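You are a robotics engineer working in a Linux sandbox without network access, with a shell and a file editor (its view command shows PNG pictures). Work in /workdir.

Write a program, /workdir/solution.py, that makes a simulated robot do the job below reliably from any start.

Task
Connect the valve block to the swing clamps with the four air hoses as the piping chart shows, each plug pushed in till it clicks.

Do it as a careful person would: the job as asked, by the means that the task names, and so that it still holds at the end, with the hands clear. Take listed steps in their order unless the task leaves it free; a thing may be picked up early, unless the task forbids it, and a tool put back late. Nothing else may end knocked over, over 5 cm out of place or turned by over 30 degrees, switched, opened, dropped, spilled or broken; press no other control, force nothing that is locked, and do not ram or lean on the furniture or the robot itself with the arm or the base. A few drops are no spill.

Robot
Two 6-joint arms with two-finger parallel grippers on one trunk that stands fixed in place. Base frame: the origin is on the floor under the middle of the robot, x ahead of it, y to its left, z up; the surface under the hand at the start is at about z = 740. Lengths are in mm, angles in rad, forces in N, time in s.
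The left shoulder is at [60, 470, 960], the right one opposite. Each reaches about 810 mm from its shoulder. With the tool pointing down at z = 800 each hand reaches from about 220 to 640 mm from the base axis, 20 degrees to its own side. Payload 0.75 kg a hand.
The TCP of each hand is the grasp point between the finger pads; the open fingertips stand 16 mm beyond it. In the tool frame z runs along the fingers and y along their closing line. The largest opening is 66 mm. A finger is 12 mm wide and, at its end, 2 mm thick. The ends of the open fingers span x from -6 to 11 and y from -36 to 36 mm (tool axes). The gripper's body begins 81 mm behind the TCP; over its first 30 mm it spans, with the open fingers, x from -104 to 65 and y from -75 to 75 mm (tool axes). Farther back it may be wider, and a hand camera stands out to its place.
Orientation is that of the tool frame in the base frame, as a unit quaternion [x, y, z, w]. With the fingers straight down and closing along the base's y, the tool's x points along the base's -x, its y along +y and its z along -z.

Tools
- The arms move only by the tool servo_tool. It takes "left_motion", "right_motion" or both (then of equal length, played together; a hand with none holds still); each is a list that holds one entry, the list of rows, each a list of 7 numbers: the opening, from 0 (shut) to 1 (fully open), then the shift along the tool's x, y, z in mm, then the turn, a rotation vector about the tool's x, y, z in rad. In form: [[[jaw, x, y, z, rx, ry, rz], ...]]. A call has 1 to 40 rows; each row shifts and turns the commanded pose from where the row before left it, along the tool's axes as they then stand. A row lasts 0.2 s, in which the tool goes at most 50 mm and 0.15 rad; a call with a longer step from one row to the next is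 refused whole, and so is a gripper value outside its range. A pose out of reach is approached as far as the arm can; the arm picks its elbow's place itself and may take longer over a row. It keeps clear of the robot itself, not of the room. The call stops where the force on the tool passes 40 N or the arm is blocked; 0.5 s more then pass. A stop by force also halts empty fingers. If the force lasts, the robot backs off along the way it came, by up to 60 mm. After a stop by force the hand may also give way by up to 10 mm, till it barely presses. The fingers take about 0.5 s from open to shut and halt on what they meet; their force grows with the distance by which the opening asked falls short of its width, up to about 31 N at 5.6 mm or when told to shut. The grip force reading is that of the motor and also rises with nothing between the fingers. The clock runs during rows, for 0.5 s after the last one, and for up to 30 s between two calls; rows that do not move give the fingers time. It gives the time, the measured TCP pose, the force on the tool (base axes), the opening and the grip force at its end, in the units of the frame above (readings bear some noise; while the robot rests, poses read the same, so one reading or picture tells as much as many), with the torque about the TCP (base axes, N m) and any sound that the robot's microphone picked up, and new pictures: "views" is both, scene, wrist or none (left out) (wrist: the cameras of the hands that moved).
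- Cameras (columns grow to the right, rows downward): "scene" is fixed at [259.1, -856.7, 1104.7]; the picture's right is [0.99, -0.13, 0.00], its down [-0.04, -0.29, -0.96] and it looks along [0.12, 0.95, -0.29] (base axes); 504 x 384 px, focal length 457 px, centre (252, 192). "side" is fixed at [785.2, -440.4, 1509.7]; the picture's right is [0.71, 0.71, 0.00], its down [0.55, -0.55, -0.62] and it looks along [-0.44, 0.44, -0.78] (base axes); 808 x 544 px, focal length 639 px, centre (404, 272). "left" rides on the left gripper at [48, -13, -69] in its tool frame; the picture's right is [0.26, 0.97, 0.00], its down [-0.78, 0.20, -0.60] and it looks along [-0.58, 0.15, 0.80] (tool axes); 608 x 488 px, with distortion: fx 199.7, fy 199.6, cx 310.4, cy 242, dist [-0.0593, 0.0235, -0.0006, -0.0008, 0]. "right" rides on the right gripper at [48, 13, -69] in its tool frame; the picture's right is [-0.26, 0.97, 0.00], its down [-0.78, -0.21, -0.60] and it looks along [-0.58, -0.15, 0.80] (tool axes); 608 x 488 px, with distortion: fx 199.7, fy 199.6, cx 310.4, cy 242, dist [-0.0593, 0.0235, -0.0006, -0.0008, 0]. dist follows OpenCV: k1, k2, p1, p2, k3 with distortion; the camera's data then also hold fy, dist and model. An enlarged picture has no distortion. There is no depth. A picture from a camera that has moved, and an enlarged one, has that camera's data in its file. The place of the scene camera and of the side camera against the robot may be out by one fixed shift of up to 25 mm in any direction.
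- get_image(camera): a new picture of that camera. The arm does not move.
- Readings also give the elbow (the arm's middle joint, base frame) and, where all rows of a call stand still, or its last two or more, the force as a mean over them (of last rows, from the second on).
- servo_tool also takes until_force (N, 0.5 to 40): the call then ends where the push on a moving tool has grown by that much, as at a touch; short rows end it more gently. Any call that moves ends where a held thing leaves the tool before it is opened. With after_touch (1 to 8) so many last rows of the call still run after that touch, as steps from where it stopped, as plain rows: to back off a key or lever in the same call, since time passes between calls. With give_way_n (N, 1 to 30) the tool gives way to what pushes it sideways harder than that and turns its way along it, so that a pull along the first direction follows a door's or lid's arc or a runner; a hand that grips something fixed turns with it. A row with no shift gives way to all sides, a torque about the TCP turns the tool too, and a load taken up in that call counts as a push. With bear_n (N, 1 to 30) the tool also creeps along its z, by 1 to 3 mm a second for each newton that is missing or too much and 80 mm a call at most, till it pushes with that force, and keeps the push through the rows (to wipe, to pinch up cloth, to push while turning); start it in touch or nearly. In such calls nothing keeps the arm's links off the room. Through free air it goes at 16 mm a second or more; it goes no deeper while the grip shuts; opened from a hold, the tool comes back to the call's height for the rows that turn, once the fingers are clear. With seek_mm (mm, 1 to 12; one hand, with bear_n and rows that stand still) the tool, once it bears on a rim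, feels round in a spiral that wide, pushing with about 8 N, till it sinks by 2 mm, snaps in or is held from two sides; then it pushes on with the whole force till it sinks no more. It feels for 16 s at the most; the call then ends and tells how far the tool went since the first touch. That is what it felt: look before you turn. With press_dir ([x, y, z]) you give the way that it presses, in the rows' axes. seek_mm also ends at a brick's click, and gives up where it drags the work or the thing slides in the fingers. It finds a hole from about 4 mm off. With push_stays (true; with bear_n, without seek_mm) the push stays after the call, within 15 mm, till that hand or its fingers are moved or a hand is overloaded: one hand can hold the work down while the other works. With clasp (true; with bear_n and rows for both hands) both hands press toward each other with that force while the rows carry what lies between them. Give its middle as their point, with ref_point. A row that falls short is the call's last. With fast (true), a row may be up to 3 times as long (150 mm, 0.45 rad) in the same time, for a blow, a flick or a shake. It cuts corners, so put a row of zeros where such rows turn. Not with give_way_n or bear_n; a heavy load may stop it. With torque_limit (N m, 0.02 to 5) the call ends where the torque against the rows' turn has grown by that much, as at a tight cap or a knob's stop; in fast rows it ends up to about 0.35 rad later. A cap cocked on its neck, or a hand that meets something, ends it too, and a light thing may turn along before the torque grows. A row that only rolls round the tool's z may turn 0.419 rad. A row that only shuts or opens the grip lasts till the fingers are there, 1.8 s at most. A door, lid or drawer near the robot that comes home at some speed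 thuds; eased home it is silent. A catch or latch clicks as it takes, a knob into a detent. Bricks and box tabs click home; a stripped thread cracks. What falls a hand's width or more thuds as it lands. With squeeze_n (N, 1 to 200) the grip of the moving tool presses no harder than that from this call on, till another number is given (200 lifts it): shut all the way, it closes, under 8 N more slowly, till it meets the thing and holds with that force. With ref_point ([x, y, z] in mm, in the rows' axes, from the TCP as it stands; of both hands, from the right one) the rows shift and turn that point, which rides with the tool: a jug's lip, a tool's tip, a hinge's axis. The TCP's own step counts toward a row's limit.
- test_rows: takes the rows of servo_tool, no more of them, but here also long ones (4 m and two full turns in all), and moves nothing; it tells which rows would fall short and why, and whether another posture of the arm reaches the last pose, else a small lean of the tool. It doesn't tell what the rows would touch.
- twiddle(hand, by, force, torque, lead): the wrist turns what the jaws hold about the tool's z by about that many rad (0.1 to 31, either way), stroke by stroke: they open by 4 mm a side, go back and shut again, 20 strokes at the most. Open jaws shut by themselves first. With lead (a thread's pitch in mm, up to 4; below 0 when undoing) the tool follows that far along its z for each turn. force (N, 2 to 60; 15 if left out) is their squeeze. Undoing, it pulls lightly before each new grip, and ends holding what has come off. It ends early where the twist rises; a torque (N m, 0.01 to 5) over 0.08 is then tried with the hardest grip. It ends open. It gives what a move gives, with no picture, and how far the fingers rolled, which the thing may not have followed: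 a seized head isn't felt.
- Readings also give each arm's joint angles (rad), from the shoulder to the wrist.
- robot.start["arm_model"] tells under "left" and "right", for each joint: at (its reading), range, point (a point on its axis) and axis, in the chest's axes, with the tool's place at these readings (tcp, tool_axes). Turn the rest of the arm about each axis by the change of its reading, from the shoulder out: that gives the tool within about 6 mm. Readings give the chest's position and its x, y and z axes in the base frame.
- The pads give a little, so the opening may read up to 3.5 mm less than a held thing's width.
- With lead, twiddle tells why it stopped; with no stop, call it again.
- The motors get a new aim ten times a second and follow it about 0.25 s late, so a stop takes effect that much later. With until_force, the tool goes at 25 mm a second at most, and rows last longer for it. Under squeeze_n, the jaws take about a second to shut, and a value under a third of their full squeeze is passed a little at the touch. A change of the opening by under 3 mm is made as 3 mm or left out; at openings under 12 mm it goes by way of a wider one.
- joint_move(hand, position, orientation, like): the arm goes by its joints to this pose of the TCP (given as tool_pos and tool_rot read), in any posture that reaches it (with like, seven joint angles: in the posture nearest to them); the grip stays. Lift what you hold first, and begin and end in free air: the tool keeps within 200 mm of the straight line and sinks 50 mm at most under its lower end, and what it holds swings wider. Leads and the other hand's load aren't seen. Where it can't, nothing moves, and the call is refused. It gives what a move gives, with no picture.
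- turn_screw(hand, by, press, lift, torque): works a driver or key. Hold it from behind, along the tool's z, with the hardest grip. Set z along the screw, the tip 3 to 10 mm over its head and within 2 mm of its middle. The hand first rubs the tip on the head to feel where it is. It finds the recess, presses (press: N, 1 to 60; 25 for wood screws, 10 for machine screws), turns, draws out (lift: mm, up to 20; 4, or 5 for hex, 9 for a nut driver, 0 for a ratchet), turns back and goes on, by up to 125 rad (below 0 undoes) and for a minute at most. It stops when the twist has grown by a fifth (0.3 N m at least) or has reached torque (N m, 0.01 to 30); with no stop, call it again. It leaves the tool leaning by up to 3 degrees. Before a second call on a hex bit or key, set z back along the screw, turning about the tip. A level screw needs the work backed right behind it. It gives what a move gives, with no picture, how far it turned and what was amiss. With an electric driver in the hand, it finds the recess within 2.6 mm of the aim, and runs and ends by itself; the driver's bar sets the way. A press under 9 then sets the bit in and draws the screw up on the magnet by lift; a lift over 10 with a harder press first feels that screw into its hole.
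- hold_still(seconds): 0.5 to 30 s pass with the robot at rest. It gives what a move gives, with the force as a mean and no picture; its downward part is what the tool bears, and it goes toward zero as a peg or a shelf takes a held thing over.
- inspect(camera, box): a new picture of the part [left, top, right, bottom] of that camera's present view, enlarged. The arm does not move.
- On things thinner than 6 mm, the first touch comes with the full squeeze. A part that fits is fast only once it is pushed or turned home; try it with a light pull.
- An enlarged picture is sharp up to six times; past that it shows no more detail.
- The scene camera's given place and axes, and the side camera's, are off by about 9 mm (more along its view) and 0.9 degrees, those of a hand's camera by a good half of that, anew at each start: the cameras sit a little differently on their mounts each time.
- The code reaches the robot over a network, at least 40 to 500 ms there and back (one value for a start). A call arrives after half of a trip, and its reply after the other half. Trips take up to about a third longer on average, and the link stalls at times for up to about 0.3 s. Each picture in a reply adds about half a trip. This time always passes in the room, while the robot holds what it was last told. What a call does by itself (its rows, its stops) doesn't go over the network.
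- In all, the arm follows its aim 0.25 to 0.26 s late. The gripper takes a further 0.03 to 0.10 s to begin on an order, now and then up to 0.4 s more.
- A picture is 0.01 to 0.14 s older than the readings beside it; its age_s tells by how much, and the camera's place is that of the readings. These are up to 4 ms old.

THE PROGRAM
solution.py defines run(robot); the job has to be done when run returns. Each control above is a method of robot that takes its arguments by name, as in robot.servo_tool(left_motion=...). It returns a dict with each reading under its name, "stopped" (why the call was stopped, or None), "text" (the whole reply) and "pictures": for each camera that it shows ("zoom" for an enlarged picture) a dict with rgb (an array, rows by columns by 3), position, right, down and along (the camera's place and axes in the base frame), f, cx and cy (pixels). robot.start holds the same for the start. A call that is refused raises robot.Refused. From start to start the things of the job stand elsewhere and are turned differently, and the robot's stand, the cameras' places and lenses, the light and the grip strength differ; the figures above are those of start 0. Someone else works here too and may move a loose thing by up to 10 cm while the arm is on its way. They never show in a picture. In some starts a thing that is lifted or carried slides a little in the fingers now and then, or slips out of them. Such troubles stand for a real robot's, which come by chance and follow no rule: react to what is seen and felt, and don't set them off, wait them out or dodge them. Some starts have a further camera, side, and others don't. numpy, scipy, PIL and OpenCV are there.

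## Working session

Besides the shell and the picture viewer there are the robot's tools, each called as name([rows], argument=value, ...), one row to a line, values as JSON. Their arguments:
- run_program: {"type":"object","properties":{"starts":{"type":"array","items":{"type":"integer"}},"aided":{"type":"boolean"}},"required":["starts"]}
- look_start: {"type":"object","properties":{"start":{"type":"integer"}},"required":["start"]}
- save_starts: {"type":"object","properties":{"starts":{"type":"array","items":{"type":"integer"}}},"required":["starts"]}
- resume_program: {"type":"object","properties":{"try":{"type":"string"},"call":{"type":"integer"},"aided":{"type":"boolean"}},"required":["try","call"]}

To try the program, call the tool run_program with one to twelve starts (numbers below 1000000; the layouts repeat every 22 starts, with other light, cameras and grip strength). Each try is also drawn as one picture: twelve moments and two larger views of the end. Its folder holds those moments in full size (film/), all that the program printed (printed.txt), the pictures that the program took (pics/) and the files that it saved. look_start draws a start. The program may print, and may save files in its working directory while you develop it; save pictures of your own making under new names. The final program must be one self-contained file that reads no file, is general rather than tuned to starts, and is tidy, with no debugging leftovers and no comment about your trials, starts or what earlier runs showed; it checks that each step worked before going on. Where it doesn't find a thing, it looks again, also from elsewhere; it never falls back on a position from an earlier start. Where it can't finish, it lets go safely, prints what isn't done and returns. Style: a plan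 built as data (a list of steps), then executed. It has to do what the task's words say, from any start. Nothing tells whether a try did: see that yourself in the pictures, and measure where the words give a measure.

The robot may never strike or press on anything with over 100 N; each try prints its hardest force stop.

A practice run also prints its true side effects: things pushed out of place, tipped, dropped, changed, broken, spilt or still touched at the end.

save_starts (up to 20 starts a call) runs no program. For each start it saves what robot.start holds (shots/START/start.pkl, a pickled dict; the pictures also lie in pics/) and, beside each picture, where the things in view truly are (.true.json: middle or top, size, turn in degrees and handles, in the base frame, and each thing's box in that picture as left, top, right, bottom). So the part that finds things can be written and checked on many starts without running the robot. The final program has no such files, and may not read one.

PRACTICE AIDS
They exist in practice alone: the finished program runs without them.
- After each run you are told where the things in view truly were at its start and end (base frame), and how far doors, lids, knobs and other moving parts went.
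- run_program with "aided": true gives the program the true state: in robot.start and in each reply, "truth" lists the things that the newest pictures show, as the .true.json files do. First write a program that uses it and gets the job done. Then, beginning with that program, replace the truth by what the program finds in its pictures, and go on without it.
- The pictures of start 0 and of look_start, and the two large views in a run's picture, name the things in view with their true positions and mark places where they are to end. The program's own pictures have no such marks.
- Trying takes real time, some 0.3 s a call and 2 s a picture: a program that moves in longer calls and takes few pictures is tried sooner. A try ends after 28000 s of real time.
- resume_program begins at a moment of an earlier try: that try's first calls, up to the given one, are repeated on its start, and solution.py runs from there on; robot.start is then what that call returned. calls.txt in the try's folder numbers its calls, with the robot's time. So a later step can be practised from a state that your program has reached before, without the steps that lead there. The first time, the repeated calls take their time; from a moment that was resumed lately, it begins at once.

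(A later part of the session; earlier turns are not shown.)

run_program(starts=[200,201,202,203,204,205,206,207,208,209,210])

```text
start 200: the program ran to its end; ended at 768 s after 487 calls; force stops 0; side effects: none; picture: runs/054_start200/film.png
truly, at the start (base frame, mm): red air hose middle [387.0, -65.0, 744.0]; red hose plug middle [402.0, 180.0, 747.0], turned 78.0 degrees; red hose plug middle [367.0, -310.0, 747.0], turned -95.0 degrees; blue air hose middle [307.0, -239.0, 743.0]; blue hose plug middle [266.0, 2.0, 747.0], turned 34.0 degrees; blue hose plug middle [351.0, -481.0, 747.0], turned 59.0 degrees; yellow air hose middle [470.0, -25.0, 743.0]; yellow hose plug middle [468.0, 221.0, 747.0], turned 49.0 degrees; yellow hose plug middle [476.0, -270.0, 747.0], turned 135.0 degrees; green air hose middle [374.0, -224.0, 743.0]; green hose plug middle [314.0, 13.0, 747.0], turned -165.0 degrees; green hose plug middle [436.0, -460.0, 747.0], turned -152.0 degrees
truly, at the end (base frame, mm): red air hose middle [376.0, -111.0, 762.0]; red hose plug middle [485.0, 35.0, 785.0], turned -45.0 degrees; red hose plug middle [485.0, -240.0, 785.0], turned -50.0 degrees; blue air hose middle [372.0, -135.0, 765.0]; blue hose plug middle [485.0, -5.0, 785.0], turned -89.0 degrees; blue hose plug middle [485.0, -200.0, 785.0], turned -90.0 degrees; yellow air hose middle [384.0, -185.0, 763.0]; yellow hose plug middle [485.0, -45.0, 785.0], turned -91.0 degrees; yellow hose plug middle [485.0, -350.0, 785.0], turned -88.0 degrees; green air hose middle [367.0, -185.0, 768.0]; green hose plug middle [485.0, -85.0, 785.0], turned -89.0 degrees; green hose plug middle [485.0, -310.0, 785.0], turned -88.0 degrees
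All four hoses are connected.

start 201: the program ran to its end; ended at 623 s after 452 calls; force stops 0; side effects: none; picture: runs/054_start201/film.png
truly, at the start (base frame, mm): red air hose middle [314.0, -65.0, 743.0]; red hose plug middle [326.0, 179.0, 747.0], turned 11.0 degrees; red hose plug middle [302.0, -310.0, 747.0], turned 14.0 degrees; blue air hose middle [345.0, -177.0, 744.0]; blue hose plug middle [286.0, 58.0, 747.0], turned -66.0 degrees; blue hose plug middle [365.0, -422.0, 747.0], turned 24.0 degrees; yellow air hose middle [429.0, -176.0, 745.0]; yellow hose plug middle [392.0, 65.0, 747.0], turned 39.0 degrees; yellow hose plug middle [491.0, -413.0, 747.0], turned -74.0 degrees; green air hose middle [480.0, -205.0, 743.0]; green hose plug middle [473.0, 36.0, 747.0], turned -169.0 degrees; green hose plug middle [436.0, -445.0, 747.0], turned 152.0 degrees
truly, at the end (base frame, mm): red air hose middle [373.0, -108.0, 770.0]; red hose plug middle [485.0, 35.0, 785.0], turned -82.0 degrees; red hose plug middle [485.0, -240.0, 785.0], turned 1.0 degrees; blue air hose middle [375.0, -135.0, 764.0]; blue hose plug middle [485.0, -5.0, 785.0], turned -88.0 degrees; blue hose plug middle [485.0, -200.0, 785.0], turned 72.0 degrees; yellow air hose middle [379.0, -196.0, 766.0]; yellow hose plug middle [485.0, -45.0, 785.0], turned -89.0 degrees; yellow hose plug middle [485.0, -350.0, 785.0], turned -93.0 degrees; green air hose middle [371.0, -174.0, 765.0]; green hose plug middle [485.0, -85.0, 785.0], turned -91.0 degrees; green hose plug middle [485.0, -310.0, 785.0], turned -89.0 degrees; ramp shoe middle [430.0, -760.0, 759.0], turned 90.0 degrees
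All four hoses are connected.

start 202: the program ran to its end; ended at 616 s after 413 calls; force stops 0; side effects: none; picture: runs/054_start202/film.png
truly, at the start (base frame, mm): red air hose middle [337.0, -1.0, 743.0]; red hose plug middle [324.0, 244.0, 747.0], turned 72.0 degrees; red hose plug middle [361.0, -243.0, 747.0], turned -80.0 degrees; blue air hose middle [281.0, -59.0, 743.0]; blue hose plug middle [275.0, 186.0, 747.0], turned 26.0 degrees; blue hose plug middle [291.0, -305.0, 747.0], turned 50.0 degrees; yellow air hose middle [472.0, 1.0, 743.0]; yellow hose plug middle [500.0, 245.0, 747.0], turned 42.0 degrees; yellow hose plug middle [449.0, -243.0, 747.0], turned 128.0 degrees; green air hose middle [358.0, -212.0, 743.0]; green hose plug middle [309.0, 21.0, 747.0], turned 91.0 degrees; green hose plug middle [431.0, -442.0, 747.0], turned 176.0 degrees
truly, at the end (base frame, mm): red air hose middle [380.0, -70.0, 762.0]; red hose plug middle [485.0, 85.0, 785.0], turned -88.0 degrees; red hose plug middle [485.0, -190.0, 785.0], turned 93.0 degrees; blue air hose middle [363.0, -58.0, 762.0]; blue hose plug middle [485.0, 45.0, 785.0], turned -77.0 degrees; blue hose plug middle [485.0, -150.0, 785.0], turned 104.0 degrees; yellow air hose middle [383.0, -138.0, 766.0]; yellow hose plug middle [485.0, 5.0, 785.0], turned 88.0 degrees; yellow hose plug middle [485.0, -300.0, 785.0], turned 85.0 degrees; green air hose middle [367.0, -139.0, 765.0]; green hose plug middle [485.0, -35.0, 785.0], turned -87.0 degrees; green hose plug middle [485.0, -260.0, 785.0], turned 82.0 degrees; ramp shoe middle [430.0, -710.0, 759.0], turned 90.0 degrees; flat shoe middle [530.0, -710.0, 759.0], turned -86.0 degrees
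All four hoses are connected.

start 203: the program ran to its end; ended at 637 s after 479 calls; force stops 0; side effects: none; picture: runs/054_start203/film.png
truly, at the start (base frame, mm): red air hose middle [418.0, 6.0, 745.0]; red hose plug middle [354.0, 236.0, 747.0], turned -61.0 degrees; red hose plug middle [441.0, -236.0, 747.0], turned 41.0 degrees; blue air hose middle [321.0, -63.0, 743.0]; blue hose plug middle [327.0, 182.0, 747.0], turned 23.0 degrees; blue hose plug middle [320.0, -309.0, 747.0], turned 48.0 degrees; yellow air hose middle [538.0, 12.0, 743.0]; yellow hose plug middle [576.0, 255.0, 747.0], turned 65.0 degrees; yellow hose plug middle [511.0, -232.0, 747.0], turned 96.0 degrees; green air hose middle [388.0, -6.0, 743.0]; green hose plug middle [412.0, 237.0, 747.0], turned 147.0 degrees; green hose plug middle [375.0, -251.0, 747.0], turned 169.0 degrees
truly, at the end (base frame, mm): red air hose middle [427.0, -64.0, 761.0]; red hose plug middle [535.0, 85.0, 785.0], turned -89.0 degrees; red hose plug middle [535.0, -190.0, 785.0], turned 97.0 degrees; blue air hose middle [422.0, -85.0, 764.0]; blue hose plug middle [535.0, 45.0, 785.0], turned -89.0 degrees; blue hose plug middle [535.0, -150.0, 785.0], turned -94.0 degrees; yellow air hose middle [435.0, -136.0, 762.0]; yellow hose plug middle [535.0, 5.0, 785.0], turned 88.0 degrees; yellow hose plug middle [535.0, -300.0, 785.0], turned 90.0 degrees; green air hose middle [423.0, -120.0, 765.0]; green hose plug middle [535.0, -35.0, 785.0], turned -92.0 degrees; green hose plug middle [535.0, -260.0, 785.0], turned -89.0 degrees; ramp shoe middle [480.0, -710.0, 759.0], turned 90.0 degrees
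All four hoses are connected.

start 204: the program ran to its end; ended at 624 s after 469 calls; force stops 0; side effects: none; picture: runs/054_start204/film.png
truly, at the start (base frame, mm): red air hose middle [494.0, -205.0, 743.0]; red hose plug middle [472.0, 39.0, 747.0], turned 59.0 degrees; red hose plug middle [516.0, -450.0, 747.0], turned 39.0 degrees; blue air hose middle [286.0, -87.0, 743.0]; blue hose plug middle [296.0, 157.0, 747.0], turned 22.0 degrees; blue hose plug middle [280.0, -333.0, 747.0], turned 47.0 degrees; yellow air hose middle [413.0, 28.0, 743.0]; yellow hose plug middle [432.0, 273.0, 747.0], turned 44.0 degrees; yellow hose plug middle [399.0, -217.0, 747.0], turned 130.0 degrees; green air hose middle [347.0, -151.0, 743.0]; green hose plug middle [347.0, 94.0, 747.0], turned 152.0 degrees; green hose plug middle [349.0, -397.0, 747.0], turned 154.0 degrees
truly, at the end (base frame, mm): red air hose middle [377.0, -61.0, 762.0]; red hose plug middle [485.0, 85.0, 785.0], turned -89.0 degrees; red hose plug middle [485.0, -190.0, 785.0], turned 89.0 degrees; blue air hose middle [363.0, -56.0, 764.0]; blue hose plug middle [485.0, 45.0, 785.0], turned -70.0 degrees; blue hose plug middle [485.0, -150.0, 785.0], turned -85.0 degrees; yellow air hose middle [381.0, -144.0, 765.0]; yellow hose plug middle [485.0, 5.0, 785.0], turned -88.0 degrees; yellow hose plug middle [485.0, -300.0, 785.0], turned 84.0 degrees; green air hose middle [366.0, -141.0, 765.0]; green hose plug middle [485.0, -35.0, 785.0], turned -87.0 degrees; green hose plug middle [485.0, -260.0, 785.0], turned -89.0 degrees; ramp shoe middle [430.0, -710.0, 759.0], turned 90.0 degrees; flat shoe middle [530.0, -710.0, 759.0], turned -86.0 degrees
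All four hoses are connected.

start 205: the program ran to its end; ended at 646 s after 417 calls; force stops 0; side effects: none; picture: runs/054_start205/film.png
truly, at the start (base frame, mm): red air hose middle [446.0, -132.0, 743.0]; red hose plug middle [472.0, 113.0, 747.0], turned 48.0 degrees; red hose plug middle [421.0, -376.0, 747.0], turned 28.0 degrees; blue air hose middle [326.0, -125.0, 743.0]; blue hose plug middle [348.0, 119.0, 747.0], turned 25.0 degrees; blue hose plug middle [308.0, -371.0, 747.0], turned 53.0 degrees; yellow air hose middle [410.0, -24.0, 743.0]; yellow hose plug middle [417.0, 222.0, 747.0], turned 47.0 degrees; yellow hose plug middle [407.0, -269.0, 747.0], turned 133.0 degrees; green air hose middle [358.0, 46.0, 743.0]; green hose plug middle [391.0, 289.0, 747.0], turned 142.0 degrees; green hose plug middle [326.0, -198.0, 747.0], turned 143.0 degrees
truly, at the end (base frame, mm): red air hose middle [376.0, -8.0, 761.0]; red hose plug middle [485.0, 135.0, 785.0], turned 92.0 degrees; red hose plug middle [485.0, -140.0, 785.0], turned -92.0 degrees; blue air hose middle [363.0, -9.0, 763.0]; blue hose plug middle [485.0, 95.0, 785.0], turned 92.0 degrees; blue hose plug middle [485.0, -100.0, 785.0], turned -103.0 degrees; yellow air hose middle [381.0, -95.0, 764.0]; yellow hose plug middle [485.0, 55.0, 785.0], turned 82.0 degrees; yellow hose plug middle [485.0, -250.0, 785.0], turned -59.0 degrees; green air hose middle [367.0, -91.0, 763.0]; green hose plug middle [485.0, 15.0, 785.0], turned 78.0 degrees; green hose plug middle [485.0, -210.0, 785.0], turned 13.0 degrees; ramp shoe middle [430.0, -660.0, 759.0], turned 90.0 degrees; flat shoe middle [530.0, -660.0, 759.0], turned -86.0 degrees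; flat shoe middle [430.0, -750.0, 759.0], turned -96.0 degrees
All four hoses are connected.

start 206: the program ran to its end; ended at 669 s after 450 calls; force stops 0; side effects: none; picture: runs/054_start206/film.png
truly, at the start (base frame, mm): red air hose middle [422.0, 72.0, 743.0]; red hose plug middle [430.0, 318.0, 747.0], turned 61.0 degrees; red hose plug middle [408.0, -173.0, 747.0], turned 37.0 degrees; blue air hose middle [326.0, -154.0, 745.0]; blue hose plug middle [390.0, 82.0, 747.0], turned 76.0 degrees; blue hose plug middle [259.0, -391.0, 747.0], turned 49.0 degrees; yellow air hose middle [436.0, 6.0, 743.0]; yellow hose plug middle [457.0, 251.0, 747.0], turned 67.0 degrees; yellow hose plug middle [419.0, -239.0, 747.0], turned 115.0 degrees; green air hose middle [324.0, -126.0, 743.0]; green hose plug middle [272.0, 114.0, 747.0], turned 179.0 degrees; green hose plug middle [377.0, -365.0, 747.0], turned 171.0 degrees; piping chart middle [713.0, 28.0, 873.0], turned -83.0 degrees
truly, at the end (base frame, mm): red air hose middle [325.0, -8.0, 765.0]; red hose plug middle [435.0, 135.0, 785.0], turned -88.0 degrees; red hose plug middle [435.0, -140.0, 785.0], turned 87.0 degrees; blue air hose middle [318.0, -21.0, 763.0]; blue hose plug middle [435.0, 95.0, 785.0], turned -84.0 degrees; blue hose plug middle [435.0, -100.0, 785.0], turned -96.0 degrees; yellow air hose middle [330.0, -95.0, 768.0]; yellow hose plug middle [435.0, 55.0, 785.0], turned 89.0 degrees; yellow hose plug middle [435.0, -250.0, 785.0], turned 88.0 degrees; green air hose middle [317.0, -88.0, 766.0]; green hose plug middle [435.0, 15.0, 785.0], turned -59.0 degrees; green hose plug middle [435.0, -210.0, 785.0], turned 5.0 degrees
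connect a clamp port: the plug has slipped out of the fingers
All four hoses are connected.

start 207: the program ran to its end; ended at 563 s after 467 calls; force stops 0; side effects: none; picture: runs/054_start207/film.png
truly, at the start (base frame, mm): red air hose middle [431.0, -30.0, 743.0]; red hose plug middle [453.0, 215.0, 747.0], turned 49.0 degrees; red hose plug middle [411.0, -274.0, 747.0], turned 29.0 degrees; blue air hose middle [318.0, 19.0, 743.0]; blue hose plug middle [370.0, 252.0, 747.0], turned 22.0 degrees; blue hose plug middle [255.0, -217.0, 747.0], turned 59.0 degrees; yellow air hose middle [364.0, -76.0, 746.0]; yellow hose plug middle [310.0, 159.0, 747.0], turned 24.0 degrees; yellow hose plug middle [338.0, -314.0, 747.0], turned 162.0 degrees; green air hose middle [345.0, -180.0, 744.0]; green hose plug middle [299.0, 59.0, 747.0], turned -83.0 degrees; green hose plug middle [375.0, -419.0, 747.0], turned 163.0 degrees; piping chart middle [724.0, -79.0, 873.0], turned -78.0 degrees
truly, at the end (base frame, mm): red air hose middle [328.0, -61.0, 762.0]; red hose plug middle [435.0, 85.0, 785.0], turned 91.0 degrees; red hose plug middle [435.0, -190.0, 785.0], turned 88.0 degrees; blue air hose middle [313.0, -58.0, 764.0]; blue hose plug middle [435.0, 45.0, 785.0], turned 89.0 degrees; blue hose plug middle [435.0, -150.0, 785.0], turned -91.0 degrees; yellow air hose middle [331.0, -139.0, 767.0]; yellow hose plug middle [435.0, 5.0, 785.0], turned -90.0 degrees; yellow hose plug middle [435.0, -300.0, 785.0], turned -90.0 degrees; green air hose middle [317.0, -138.0, 763.0]; green hose plug middle [435.0, -35.0, 785.0], turned -92.0 degrees; green hose plug middle [435.0, -260.0, 785.0], turned -88.0 degrees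; ramp shoe middle [380.0, -710.0, 759.0], turned 90.0 degrees; flat shoe middle [480.0, -710.0, 759.0], turned -86.0 degrees
connect a clamp port: the right arm was stopped on its way
All four hoses are connected.

start 208: the program ran to its end; ended at 659 s after 491 calls; force stops 0; side effects: none; picture: runs/054_start208/film.png
truly, at the start (base frame, mm): red air hose middle [378.0, -67.0, 743.0]; red hose plug middle [429.0, 173.0, 747.0], turned 42.0 degrees; red hose plug middle [328.0, -307.0, 747.0], turned 22.0 degrees; blue air hose middle [303.0, -212.0, 743.0]; blue hose plug middle [298.0, 33.0, 747.0], turned 25.0 degrees; blue hose plug middle [311.0, -458.0, 747.0], turned 50.0 degrees; yellow air hose middle [422.0, -185.0, 743.0]; yellow hose plug middle [429.0, 61.0, 747.0], turned 47.0 degrees; yellow hose plug middle [420.0, -430.0, 747.0], turned 133.0 degrees; green air hose middle [247.0, -44.0, 743.0]; green hose plug middle [244.0, 201.0, 747.0], turned 153.0 degrees; green hose plug middle [251.0, -290.0, 747.0], turned 155.0 degrees
truly, at the end (base frame, mm): red air hose middle [324.0, -107.0, 767.0]; red hose plug middle [435.0, 35.0, 785.0], turned 88.0 degrees; red hose plug middle [435.0, -240.0, 785.0], turned -88.0 degrees; blue air hose middle [313.0, -110.0, 761.0]; blue hose plug middle [435.0, -5.0, 785.0], turned -41.0 degrees; blue hose plug middle [435.0, -200.0, 785.0], turned 87.0 degrees; yellow air hose middle [332.0, -197.0, 761.0]; yellow hose plug middle [435.0, -45.0, 785.0], turned 91.0 degrees; yellow hose plug middle [435.0, -350.0, 785.0], turned 89.0 degrees; green air hose middle [316.0, -187.0, 769.0]; green hose plug middle [435.0, -85.0, 785.0], turned -92.0 degrees; green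 hose plug middle [435.0, -310.0, 785.0], turned -90.0 degrees; ramp shoe middle [380.0, -760.0, 759.0], turned 90.0 degrees; flat shoe middle [480.0, -760.0, 759.0], turned -86.0 degrees
All four hoses are connected.

start 209: the program ran to its end; ended at 590 s after 427 calls; force stops 0; side effects: none; picture: runs/054_start209/film.png
truly, at the start (base frame, mm): red air hose middle [316.0, 9.0, 743.0]; red hose plug middle [304.0, 255.0, 747.0], turned 56.0 degrees; red hose plug middle [328.0, -236.0, 747.0], turned 37.0 degrees; blue air hose middle [270.0, -221.0, 743.0]; blue hose plug middle [288.0, 23.0, 747.0], turned 20.0 degrees; blue hose plug middle [257.0, -467.0, 747.0], turned 45.0 degrees; yellow air hose middle [413.0, -158.0, 743.0]; yellow hose plug middle [360.0, 82.0, 747.0], turned 41.0 degrees; yellow hose plug middle [471.0, -396.0, 747.0], turned -167.0 degrees; green air hose middle [308.0, -139.0, 743.0]; green hose plug middle [302.0, 106.0, 747.0], turned 153.0 degrees; green hose plug middle [315.0, -384.0, 747.0], turned 156.0 degrees
truly, at the end (base frame, mm): red air hose middle [326.0, -58.0, 762.0]; red hose plug middle [435.0, 85.0, 785.0], turned 90.0 degrees; red hose plug middle [435.0, -190.0, 785.0], turned 72.0 degrees; blue air hose middle [313.0, -56.0, 764.0]; blue hose plug middle [435.0, 45.0, 785.0], turned 90.0 degrees; blue hose plug middle [435.0, -150.0, 785.0], turned -89.0 degrees; yellow air hose middle [332.0, -147.0, 762.0]; yellow hose plug middle [435.0, 5.0, 785.0], turned -88.0 degrees; yellow hose plug middle [435.0, -300.0, 785.0], turned 88.0 degrees; green air hose middle [318.0, -136.0, 763.0]; green hose plug middle [435.0, -35.0, 785.0], turned 89.0 degrees; green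 hose plug middle [435.0, -260.0, 785.0], turned -87.0 degrees; ramp shoe middle [380.0, -710.0, 759.0], turned 90.0 degrees; flat shoe middle [480.0, -710.0, 759.0], turned -86.0 degrees
All four hoses are connected.

start 210: the program ran to its end; ended at 618 s after 465 calls; force stops 1, the hardest at 40 N; side effects: none; picture: runs/054_start210/film.png
truly, at the start (base frame, mm): red air hose middle [448.0, 100.0, 745.0]; red hose plug middle [498.0, 337.0, 747.0], turned 176.0 degrees; red hose plug middle [394.0, -135.0, 747.0], turned 155.0 degrees; blue air hose middle [333.0, 82.0, 743.0]; blue hose plug middle [377.0, 323.0, 747.0], turned 14.0 degrees; blue hose plug middle [293.0, -160.0, 747.0], turned 39.0 degrees; yellow air hose middle [441.0, 100.0, 743.0]; yellow hose plug middle [433.0, 345.0, 747.0], turned 21.0 degrees; yellow hose plug middle [452.0, -144.0, 747.0], turned -138.0 degrees; green air hose middle [384.0, -46.0, 744.0]; green hose plug middle [444.0, 192.0, 747.0], turned -105.0 degrees; green hose plug middle [327.0, -285.0, 747.0], turned 148.0 degrees
truly, at the end (base frame, mm): red air hose middle [377.0, 42.0, 761.0]; red hose plug middle [485.0, 185.0, 785.0], turned 90.0 degrees; red hose plug middle [485.0, -90.0, 785.0], turned 28.0 degrees; blue air hose middle [363.0, 42.0, 763.0]; blue hose plug middle [485.0, 145.0, 785.0], turned 82.0 degrees; blue hose plug middle [485.0, -50.0, 785.0], turned 51.0 degrees; yellow air hose middle [382.0, -45.0, 764.0]; yellow hose plug middle [485.0, 105.0, 785.0], turned 89.0 degrees; yellow hose plug middle [485.0, -200.0, 785.0], turned 90.0 degrees; green air hose middle [367.0, -38.0, 762.0]; green hose plug middle [485.0, 65.0, 785.0], turned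 83.0 degrees; green hose plug middle [485.0, -160.0, 785.0], turned -84.0 degrees; ramp shoe middle [430.0, -610.0, 759.0], turned 90.0 degrees; flat shoe middle [530.0, -610.0, 759.0], turned -86.0 degrees; flat shoe middle [430.0, -700.0, 759.0], turned -96.0 degrees; ramp shoe middle [530.0, -700.0, 759.0], turned -80.0 degrees
connect a valve port: the plug has slipped out of the fingers
All four hoses are connected.
```

View /workdir/runs/054_start210/film.png

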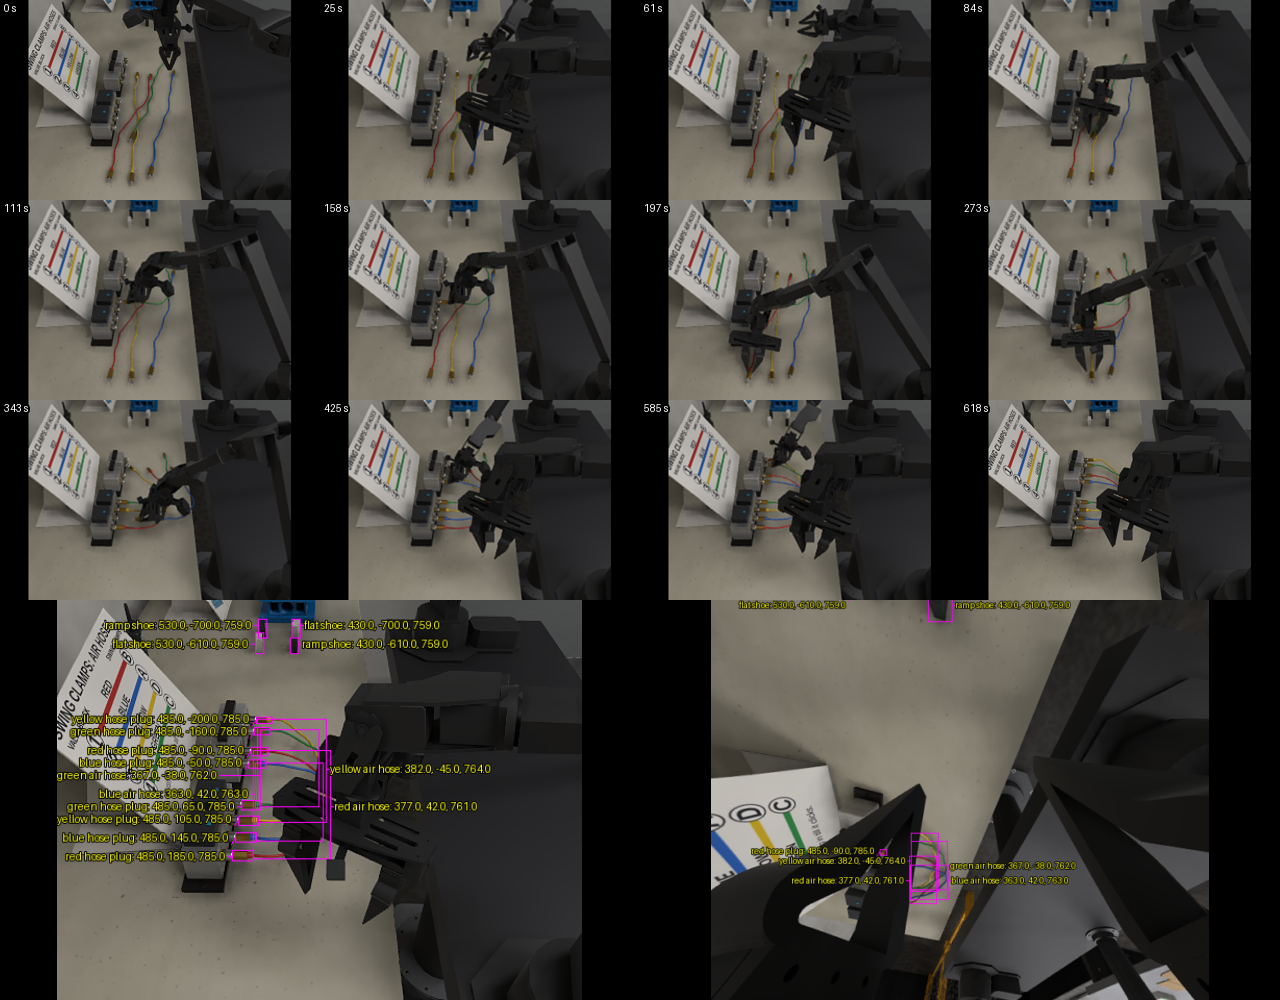

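```bash
cd /workdir; md5sum solution.py; ls runs/054_start210 runs/054_start210/film; ls runs/054_start210/pics | head -40; ls runs/054_start210/pics | wc -l
```

```text
99a98a1705d9a418da4510db1a4ce21e  solution.py
runs/054_start210:
calls.txt
film
film.png
pics
printed.txt
solution.py

runs/054_start210/film:
00_0s.png
01_25s.png
02_61s.png
03_84s.png
04_111s.png
05_158s.png
06_197s.png
07_273s.png
08_343s.png
09_425s.png
10_585s.png
11_618s.png
000_left.json
000_left.png
000_right.json
000_right.png
000_scene.json
000_scene.png
000_side.json
000_side.png
009_zoom.json
009_zoom.png
015_zoom.json
015_zoom.png
018_zoom.json
018_zoom.png
021_zoom.json
021_zoom.png
025_zoom.json
025_zoom.png
028_zoom.json
028_zoom.png
031_zoom.json
031_zoom.png
035_zoom.json
035_zoom.png
038_zoom.json
038_zoom.png
045_zoom.json
045_zoom.png
048_zoom.json
048_zoom.png
051_zoom.json
051_zoom.png
055_zoom.json
055_zoom.png
058_zoom.json
058_zoom.png
062_zoom.json
062_zoom.png
068_zoom.json
068_zoom.png
188
```

run_program(starts=[211,212,213,214,215,216,217,218,219,220,221])

```text
start 211: the program ran to its end; ended at 688 s after 474 calls; force stops 0; side effects: none; picture: runs/055_start211/film.png
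truly, at the start (base frame, mm): red air hose middle [369.0, -120.0, 744.0]; red hose plug middle [423.0, 120.0, 747.0], turned -103.0 degrees; red hose plug middle [324.0, -361.0, 747.0], turned 68.0 degrees; blue air hose middle [278.0, -121.0, 743.0]; blue hose plug middle [301.0, 123.0, 747.0], turned 18.0 degrees; blue hose plug middle [259.0, -366.0, 747.0], turned 44.0 degrees; yellow air hose middle [331.0, 1.0, 744.0]; yellow hose plug middle [323.0, 247.0, 747.0], turned 76.0 degrees; yellow hose plug middle [363.0, -242.0, 747.0], turned -72.0 degrees; green air hose middle [404.0, 48.0, 743.0]; green hose plug middle [396.0, 291.0, 747.0], turned -178.0 degrees; green hose plug middle [423.0, -195.0, 747.0], turned 180.0 degrees; piping chart middle [726.0, 24.0, 873.0], turned -79.0 degrees
truly, at the end (base frame, mm): red air hose middle [329.0, -16.0, 762.0]; red hose plug middle [435.0, 135.0, 785.0], turned 91.0 degrees; red hose plug middle [435.0, -140.0, 785.0], turned -118.0 degrees; blue air hose middle [313.0, -7.0, 763.0]; blue hose plug middle [435.0, 95.0, 785.0], turned 58.0 degrees; blue hose plug middle [435.0, -100.0, 785.0], turned -90.0 degrees; yellow air hose middle [332.0, -87.0, 769.0]; yellow hose plug middle [435.0, 55.0, 785.0], turned -73.0 degrees; yellow hose plug middle [435.0, -250.0, 785.0], turned -44.0 degrees; green air hose middle [325.0, -86.0, 763.0]; green hose plug middle [435.0, 15.0, 785.0], turned -89.0 degrees; green hose plug middle [435.0, -210.0, 785.0], turned -89.0 degrees; ramp shoe middle [380.0, -660.0, 759.0], turned 90.0 degrees; flat shoe middle [480.0, -660.0, 759.0], turned -86.0 degrees; flat shoe middle [380.0, -750.0, 759.0], turned -96.0 degrees; ramp shoe middle [480.0, -750.0, 759.0],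 turned -80.0 degrees
All four hoses are connected.

start 212: the program ran to its end; ended at 795 s after 596 calls; force stops 2, the hardest at 40 N; side effects: none; picture: runs/055_start212/film.png
truly, at the start (base frame, mm): red air hose middle [471.0, -86.0, 743.0]; red hose plug middle [441.0, 158.0, 747.0], turned 61.0 degrees; red hose plug middle [501.0, -330.0, 747.0], turned 41.0 degrees; blue air hose middle [326.0, -210.0, 743.0]; blue hose plug middle [314.0, 34.0, 747.0], turned 27.0 degrees; blue hose plug middle [342.0, -456.0, 747.0], turned 52.0 degrees; yellow air hose middle [459.0, -163.0, 743.0]; yellow hose plug middle [427.0, 80.0, 747.0], turned 56.0 degrees; yellow hose plug middle [495.0, -406.0, 747.0], turned 142.0 degrees; green air hose middle [437.0, -258.0, 743.0]; green hose plug middle [387.0, -17.0, 747.0], turned 164.0 degrees; green hose plug middle [488.0, -498.0, 747.0], turned 166.0 degrees
truly, at the end (base frame, mm): red air hose middle [425.0, -157.0, 761.0]; red hose plug middle [535.0, -15.0, 785.0], turned -93.0 degrees; red hose plug middle [535.0, -290.0, 785.0], turned -91.0 degrees; blue air hose middle [413.0, -157.0, 762.0]; blue hose plug middle [535.0, -55.0, 785.0], turned 82.0 degrees; blue hose plug middle [535.0, -250.0, 785.0], turned 88.0 degrees; yellow air hose middle [427.0, -244.0, 767.0]; yellow hose plug middle [535.0, -95.0, 785.0], turned 32.0 degrees; yellow hose plug middle [531.0, -400.0, 784.0], turned 99.0 degrees; green air hose middle [417.0, -241.0, 764.0]; green hose plug middle [535.0, -135.0, 785.0], turned -155.0 degrees; green hose plug middle [535.0, -360.0, 785.0], turned 88.0 degrees
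connect a clamp port: port D can't be reached
connect a clamp port: port D can't be reached
connect a clamp port: port D can't be reached
make good a clamp port: port D can't be reached
make good a clamp port: port D can't be reached
make good a clamp port: port D can't be reached
make good a clamp port: port D can't be reached
make good a clamp port: port D can't be reached
make good a clamp port: port D can't be reached
make good a clamp port: port D can't be reached
make good a clamp port: port D can't be reached
make good a clamp port: port D can't be reached
Not connected: port D

start 213: the program ran to its end; ended at 591 s after 471 calls; force stops 0; side effects: none; picture: runs/055_start213/film.png
truly, at the start (base frame, mm): red air hose middle [347.0, 0.0, 745.0]; red hose plug middle [384.0, 240.0, 747.0], turned 151.0 degrees; red hose plug middle [332.0, -240.0, 747.0], turned 139.0 degrees; blue air hose middle [232.0, -131.0, 743.0]; blue hose plug middle [219.0, 113.0, 747.0], turned 27.0 degrees; blue hose plug middle [250.0, -377.0, 747.0], turned 52.0 degrees; yellow air hose middle [376.0, -91.0, 745.0]; yellow hose plug middle [341.0, 150.0, 747.0], turned 7.0 degrees; yellow hose plug middle [402.0, -330.0, 747.0], turned 24.0 degrees; green air hose middle [396.0, -74.0, 743.0]; green hose plug middle [436.0, 168.0, 747.0], turned 169.0 degrees; green hose plug middle [358.0, -316.0, 747.0], turned 173.0 degrees; piping chart middle [686.0, 35.0, 873.0], turned -80.0 degrees
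truly, at the end (base frame, mm): red air hose middle [325.0, -8.0, 765.0]; red hose plug middle [435.0, 135.0, 785.0], turned -98.0 degrees; red hose plug middle [435.0, -140.0, 785.0], turned 97.0 degrees; blue air hose middle [314.0, -8.0, 768.0]; blue hose plug middle [435.0, 95.0, 785.0], turned -90.0 degrees; blue hose plug middle [435.0, -100.0, 785.0], turned -89.0 degrees; yellow air hose middle [328.0, -95.0, 772.0]; yellow hose plug middle [435.0, 55.0, 785.0], turned -89.0 degrees; yellow hose plug middle [435.0, -250.0, 785.0], turned -89.0 degrees; green air hose middle [318.0, -93.0, 764.0]; green hose plug middle [435.0, 15.0, 785.0], turned -76.0 degrees; green hose plug middle [435.0, -210.0, 785.0], turned 115.0 degrees; ramp shoe middle [380.0, -660.0, 759.0], turned 90.0 degrees; flat shoe middle [480.0, -660.0, 759.0], turned -86.0 degrees; flat shoe middle [380.0, -750.0, 759.0], turned -96.0 degrees; ramp shoe middle [480.0, -750.0, 759.0], turned -80.0 degrees
connect a valve port: the fingers did not close on the hose alone
All four hoses are connected.

start 214: the program ran to its end; ended at 859 s after 540 calls; force stops 0; side effects: none; picture: runs/055_start214/film.png
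truly, at the start (base frame, mm): red air hose middle [431.0, -127.0, 745.0]; red hose plug middle [382.0, 113.0, 747.0], turned 143.0 degrees; red hose plug middle [470.0, -370.0, 747.0], turned 72.0 degrees; blue air hose middle [278.0, -200.0, 743.0]; blue hose plug middle [297.0, 44.0, 747.0], turned 20.0 degrees; blue hose plug middle [263.0, -446.0, 747.0], turned 45.0 degrees; yellow air hose middle [473.0, -168.0, 745.0]; yellow hose plug middle [510.0, 76.0, 747.0], turned 16.0 degrees; yellow hose plug middle [413.0, -403.0, 747.0], turned -152.0 degrees; green air hose middle [413.0, -237.0, 743.0]; green hose plug middle [466.0, 2.0, 747.0], turned 168.0 degrees; green hose plug middle [377.0, -480.0, 747.0], turned 173.0 degrees
truly, at the end (base frame, mm): red air hose middle [375.0, -160.0, 764.0]; red hose plug middle [485.0, -15.0, 785.0], turned -91.0 degrees; red hose plug middle [485.0, -290.0, 785.0], turned 86.0 degrees; blue air hose middle [362.0, -158.0, 765.0]; blue hose plug middle [485.0, -55.0, 785.0], turned -70.0 degrees; blue hose plug middle [485.0, -250.0, 785.0], turned 89.0 degrees; yellow air hose middle [380.0, -247.0, 766.0]; yellow hose plug middle [485.0, -95.0, 785.0], turned -89.0 degrees; yellow hose plug middle [485.0, -400.0, 785.0], turned -91.0 degrees; green air hose middle [369.0, -232.0, 765.0]; green hose plug middle [485.0, -135.0, 785.0], turned -91.0 degrees; green hose plug middle [485.0, -360.0, 785.0], turned -83.0 degrees
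All four hoses are connected.

start 215: the program ran to its end; ended at 575 s after 415 calls; force stops 0; side effects: none; picture: runs/055_start215/film.png
truly, at the start (base frame, mm): red air hose middle [443.0, -175.0, 743.0]; red hose plug middle [477.0, 68.0, 747.0], turned 28.0 degrees; red hose plug middle [408.0, -418.0, 747.0], turned 29.0 degrees; blue air hose middle [272.0, -119.0, 743.0]; blue hose plug middle [264.0, 126.0, 747.0], turned 26.0 degrees; blue hose plug middle [284.0, -365.0, 747.0], turned 51.0 degrees; yellow air hose middle [436.0, -44.0, 744.0]; yellow hose plug middle [453.0, 201.0, 747.0], turned 75.0 degrees; yellow hose plug middle [429.0, -289.0, 747.0], turned -89.0 degrees; green air hose middle [356.0, -90.0, 743.0]; green hose plug middle [378.0, 155.0, 747.0], turned 147.0 degrees; green hose plug middle [335.0, -334.0, 747.0], turned 149.0 degrees; piping chart middle [715.0, -151.0, 873.0], turned -94.0 degrees
truly, at the end (base frame, mm): red air hose middle [376.0, -59.0, 762.0]; red hose plug middle [485.0, 85.0, 785.0], turned 87.0 degrees; red hose plug middle [485.0, -190.0, 785.0], turned -101.0 degrees; blue air hose middle [363.0, -60.0, 763.0]; blue hose plug middle [485.0, 45.0, 785.0], turned 66.0 degrees; blue hose plug middle [485.0, -150.0, 785.0], turned 0.0 degrees; yellow air hose middle [382.0, -147.0, 761.0]; yellow hose plug middle [485.0, 5.0, 785.0], turned -88.0 degrees; yellow hose plug middle [485.0, -300.0, 785.0], turned 88.0 degrees; green air hose middle [367.0, -136.0, 767.0]; green hose plug middle [485.0, -35.0, 785.0], turned -91.0 degrees; green hose plug middle [485.0, -260.0, 785.0], turned -87.0 degrees; ramp shoe middle [430.0, -710.0, 759.0], turned 90.0 degrees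; flat shoe middle [530.0, -710.0, 759.0], turned -86.0 degrees
All four hoses are connected.

start 216: the program ran to its end; ended at 1371 s after 1083 calls; force stops 2, the hardest at 42 N; side effects: none; picture: runs/055_start216/film.png
truly, at the start (base frame, mm): red air hose middle [447.0, -80.0, 746.0]; red hose plug middle [524.0, 153.0, 747.0], turned 165.0 degrees; red hose plug middle [392.0, -318.0, 747.0], turned -7.0 degrees; blue air hose middle [306.0, -112.0, 743.0]; blue hose plug middle [353.0, 128.0, 747.0], turned 13.0 degrees; blue hose plug middle [263.0, -354.0, 747.0], turned 38.0 degrees; yellow air hose middle [425.0, -101.0, 743.0]; yellow hose plug middle [431.0, 144.0, 747.0], turned 30.0 degrees; yellow hose plug middle [439.0, -345.0, 747.0], turned 152.0 degrees; green air hose middle [341.0, -277.0, 743.0]; green hose plug middle [338.0, -31.0, 747.0], turned 153.0 degrees; green hose plug middle [346.0, -522.0, 747.0], turned 155.0 degrees
truly, at the end (base frame, mm): red air hose middle [384.0, -147.0, 761.0]; red hose plug middle [485.0, -15.0, 785.0], turned 90.0 degrees; red hose plug middle [485.0, -290.0, 785.0], turned 89.0 degrees; blue air hose middle [383.0, -162.0, 776.0]; blue hose plug middle [485.0, -250.0, 785.0], turned 90.0 degrees; blue hose plug middle [485.0, -56.0, 785.0], turned -87.0 degrees; yellow air hose middle [384.0, -237.0, 765.0]; yellow hose plug middle [485.0, -95.0, 785.0], turned -48.0 degrees; yellow hose plug middle [485.0, -400.0, 785.0], turned -90.0 degrees; green air hose middle [365.0, -246.0, 768.0]; green hose plug middle [485.0, -135.0, 785.0], turned 75.0 degrees; green hose plug middle [485.0, -360.0, 785.0], turned -89.0 degrees
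connect a clamp port: the blue plug stays out of reach
connect a clamp port: the blue hose is no longer where it was
connect a clamp port: the blue hose is no longer where it was
make good a clamp port: the fingers did not close on the hose alone
make good a clamp port: the blue plug is no longer where it was
make good a clamp port: the blue plug is no longer where it was
make good a clamp port: the right arm was stopped on its way
make good a clamp port: the fingers did not close on the hose alone
All four hoses are connected.

start 217: the program ran to its end; ended at 544 s after 430 calls; force stops 0; side effects: none; picture: runs/055_start217/film.png
truly, at the start (base frame, mm): red air hose middle [381.0, -120.0, 743.0]; red hose plug middle [383.0, 125.0, 747.0], turned 51.0 degrees; red hose plug middle [379.0, -365.0, 747.0], turned 22.0 degrees; blue air hose middle [389.0, 5.0, 745.0]; blue hose plug middle [339.0, 244.0, 747.0], turned 12.0 degrees; blue hose plug middle [448.0, -233.0, 747.0], turned -79.0 degrees; yellow air hose middle [431.0, -168.0, 743.0]; yellow hose plug middle [431.0, 76.0, 747.0], turned -169.0 degrees; yellow hose plug middle [431.0, -413.0, 747.0], turned -170.0 degrees; green air hose middle [310.0, 17.0, 743.0]; green hose plug middle [287.0, 261.0, 747.0], turned 157.0 degrees; green hose plug middle [334.0, -228.0, 747.0], turned 160.0 degrees
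truly, at the end (base frame, mm): red air hose middle [376.0, -60.0, 762.0]; red hose plug middle [485.0, 85.0, 785.0], turned -91.0 degrees; red hose plug middle [485.0, -190.0, 785.0], turned -79.0 degrees; blue air hose middle [363.0, -57.0, 763.0]; blue hose plug middle [485.0, 45.0, 785.0], turned -102.0 degrees; blue hose plug middle [485.0, -150.0, 785.0], turned -64.0 degrees; yellow air hose middle [385.0, -138.0, 766.0]; yellow hose plug middle [485.0, 5.0, 785.0], turned -92.0 degrees; yellow hose plug middle [485.0, -300.0, 785.0], turned -89.0 degrees; green air hose middle [366.0, -142.0, 768.0]; green hose plug middle [485.0, -35.0, 785.0], turned -89.0 degrees; green hose plug middle [485.0, -260.0, 785.0], turned -89.0 degrees; ramp shoe middle [430.0, -710.0, 759.0], turned 90.0 degrees; flat shoe middle [530.0, -710.0, 759.0], turned -86.0 degrees
All four hoses are connected.

start 218: the program ran to its end; ended at 762 s after 481 calls; force stops 2, the hardest at 43 N; side effects: none; picture: runs/055_start218/film.png
truly, at the start (base frame, mm): red air hose middle [308.0, 22.0, 743.0]; red hose plug middle [302.0, 264.0, 747.0], turned -30.0 degrees; red hose plug middle [307.0, -221.0, 747.0], turned 7.0 degrees; blue air hose middle [223.0, 16.0, 743.0]; blue hose plug middle [212.0, 261.0, 747.0], turned 27.0 degrees; blue hose plug middle [238.0, -230.0, 747.0], turned 52.0 degrees; yellow air hose middle [376.0, 11.0, 743.0]; yellow hose plug middle [343.0, 255.0, 747.0], turned 56.0 degrees; yellow hose plug middle [413.0, -231.0, 747.0], turned 145.0 degrees; green air hose middle [355.0, -79.0, 744.0]; green hose plug middle [282.0, 155.0, 747.0], turned -139.0 degrees; green hose plug middle [393.0, -318.0, 747.0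], turned 36.0 degrees; piping chart middle [719.0, 57.0, 873.0], turned -78.0 degrees
truly, at the end (base frame, mm): red air hose middle [335.0, -20.0, 769.0]; red hose plug middle [435.0, 135.0, 785.0], turned 91.0 degrees; red hose plug middle [435.0, -140.0, 785.0], turned 89.0 degrees; blue air hose middle [340.0, -31.0, 759.0]; blue hose plug middle [435.0, 95.0, 785.0], turned -79.0 degrees; blue hose plug middle [435.0, -100.0, 785.0], turned -89.0 degrees; yellow air hose middle [333.0, -87.0, 764.0]; yellow hose plug middle [435.0, 55.0, 785.0], turned -97.0 degrees; yellow hose plug middle [435.0, -250.0, 785.0], turned 88.0 degrees; green air hose middle [317.0, -97.0, 762.0]; green hose plug middle [435.0, 15.0, 785.0], turned 81.0 degrees; green hose plug middle [435.0, -210.0, 785.0], turned 40.0 degrees; ramp shoe middle [380.0, -660.0, 759.0], turned 90.0 degrees; flat shoe middle [480.0, -660.0, 759.0], turned -86.0 degrees; flat shoe middle [380.0, -750.0, 759.0], turned -96.0 degrees; ramp shoe middle [480.0, -750.0, 759.0], turned -80.0 degrees
connect a clamp port: the right arm was stopped on its way
connect a clamp port: the right arm was stopped on its way
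All four hoses are connected.

start 219: the program ran to its end; ended at 692 s after 491 calls; force stops 0; side effects: none; picture: runs/055_start219/film.png
truly, at the start (base frame, mm): red air hose middle [422.0, -236.0, 745.0]; red hose plug middle [465.0, 1.0, 747.0], turned 161.0 degrees; red hose plug middle [393.0, -473.0, 747.0], turned 177.0 degrees; blue air hose middle [310.0, -62.0, 743.0]; blue hose plug middle [317.0, 183.0, 747.0], turned 25.0 degrees; blue hose plug middle [308.0, -307.0, 747.0], turned 35.0 degrees; yellow air hose middle [436.0, -197.0, 743.0]; yellow hose plug middle [418.0, 47.0, 747.0], turned 36.0 degrees; yellow hose plug middle [475.0, -439.0, 747.0], turned 131.0 degrees; green air hose middle [333.0, -167.0, 744.0]; green hose plug middle [301.0, 76.0, 747.0], turned -73.0 degrees; green hose plug middle [350.0, -413.0, 747.0], turned 135.0 degrees
truly, at the end (base frame, mm): red air hose middle [377.0, -110.0, 762.0]; red hose plug middle [485.0, 35.0, 785.0], turned -105.0 degrees; red hose plug middle [485.0, -240.0, 785.0], turned 88.0 degrees; blue air hose middle [362.0, -105.0, 765.0]; blue hose plug middle [485.0, -5.0, 785.0], turned -92.0 degrees; blue hose plug middle [485.0, -200.0, 785.0], turned -91.0 degrees; yellow air hose middle [380.0, -194.0, 766.0]; yellow hose plug middle [485.0, -45.0, 785.0], turned -89.0 degrees; yellow hose plug middle [485.0, -350.0, 785.0], turned -89.0 degrees; green air hose middle [365.0, -196.0, 766.0]; green hose plug middle [485.0, -85.0, 785.0], turned -90.0 degrees; green hose plug middle [485.0, -310.0, 785.0], turned -89.0 degrees; ramp shoe middle [430.0, -760.0, 759.0], turned 90.0 degrees
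All four hoses are connected.

start 220: the program ran to its end; ended at 576 s after 448 calls; force stops 0; side effects: none; picture: runs/055_start220/film.png
truly, at the start (base frame, mm): red air hose middle [419.0, -2.0, 743.0]; red hose plug middle [458.0, 240.0, 747.0], turned 63.0 degrees; red hose plug middle [381.0, -244.0, 747.0], turned 33.0 degrees; blue air hose middle [336.0, -2.0, 745.0]; blue hose plug middle [371.0, 239.0, 747.0], turned 44.0 degrees; blue hose plug middle [281.0, -242.0, 747.0], turned -95.0 degrees; yellow air hose middle [452.0, -127.0, 744.0]; yellow hose plug middle [410.0, 114.0, 747.0], turned -71.0 degrees; yellow hose plug middle [475.0, -371.0, 747.0], turned 70.0 degrees; green air hose middle [310.0, -125.0, 743.0]; green hose plug middle [306.0, 118.0, 747.0], turned -174.0 degrees; green hose plug middle [317.0, -368.0, 747.0], turned 158.0 degrees
truly, at the end (base frame, mm): red air hose middle [376.0, -58.0, 762.0]; red hose plug middle [485.0, 85.0, 785.0], turned 112.0 degrees; red hose plug middle [485.0, -190.0, 785.0], turned -10.0 degrees; blue air hose middle [363.0, -56.0, 762.0]; blue hose plug middle [485.0, 45.0, 785.0], turned 79.0 degrees; blue hose plug middle [485.0, -150.0, 785.0], turned 94.0 degrees; yellow air hose middle [382.0, -149.0, 762.0]; yellow hose plug middle [485.0, 5.0, 785.0], turned -91.0 degrees; yellow hose plug middle [485.0, -300.0, 785.0], turned 88.0 degrees; green air hose middle [366.0, -139.0, 766.0]; green hose plug middle [485.0, -35.0, 785.0], turned -88.0 degrees; green hose plug middle [485.0, -260.0, 785.0], turned -89.0 degrees; ramp shoe middle [430.0, -710.0, 759.0], turned 90.0 degrees; flat shoe middle [530.0, -710.0, 759.0], turned -86.0 degrees
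connect a valve port: the left arm was stopped on its way
connect a clamp port: the plug has slipped out of the fingers
All four hoses are connected.

start 221: the program ran to its end; ended at 661 s after 434 calls; force stops 0; side effects: none; picture: runs/055_start221/film.png
truly, at the start (base frame, mm): red air hose middle [330.0, -16.0, 744.0]; red hose plug middle [331.0, 229.0, 747.0], turned 1.0 degrees; red hose plug middle [332.0, -261.0, 747.0], turned -89.0 degrees; blue air hose middle [346.0, -188.0, 744.0]; blue hose plug middle [405.0, 49.0, 747.0], turned -103.0 degrees; blue hose plug middle [289.0, -427.0, 747.0], turned -4.0 degrees; yellow air hose middle [357.0, -91.0, 746.0]; yellow hose plug middle [363.0, 148.0, 747.0], turned -105.0 degrees; yellow hose plug middle [400.0, -329.0, 747.0], turned 74.0 degrees; green air hose middle [403.0, 2.0, 743.0]; green hose plug middle [392.0, 248.0, 747.0], turned 131.0 degrees; green hose plug middle [434.0, -241.0, 747.0], turned 146.0 degrees; piping chart middle [710.0, 53.0, 873.0], turned -102.0 degrees
truly, at the end (base frame, mm): red air hose middle [324.0, -9.0, 768.0]; red hose plug middle [435.0, 135.0, 785.0], turned -77.0 degrees; red hose plug middle [435.0, -140.0, 785.0], turned -75.0 degrees; blue air hose middle [320.0, -29.0, 764.0]; blue hose plug middle [435.0, 95.0, 785.0], turned 88.0 degrees; blue hose plug middle [435.0, -100.0, 785.0], turned -44.0 degrees; yellow air hose middle [329.0, -98.0, 769.0]; yellow hose plug middle [435.0, 55.0, 785.0], turned -85.0 degrees; yellow hose plug middle [435.0, -250.0, 785.0], turned -13.0 degrees; green air hose middle [320.0, -81.0, 764.0]; green hose plug middle [435.0, 15.0, 785.0], turned -73.0 degrees; green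 hose plug middle [435.0, -210.0, 785.0], turned -91.0 degrees; ramp shoe middle [380.0, -660.0, 759.0], turned 90.0 degrees; flat shoe middle [480.0, -660.0, 759.0], turned -86.0 degrees; flat shoe middle [380.0, -750.0, 759.0], turned -96.0 degrees; ramp shoe middle [480.0, -750.0, 759.0], turned -80.0 degrees
All four hoses are connected.
```

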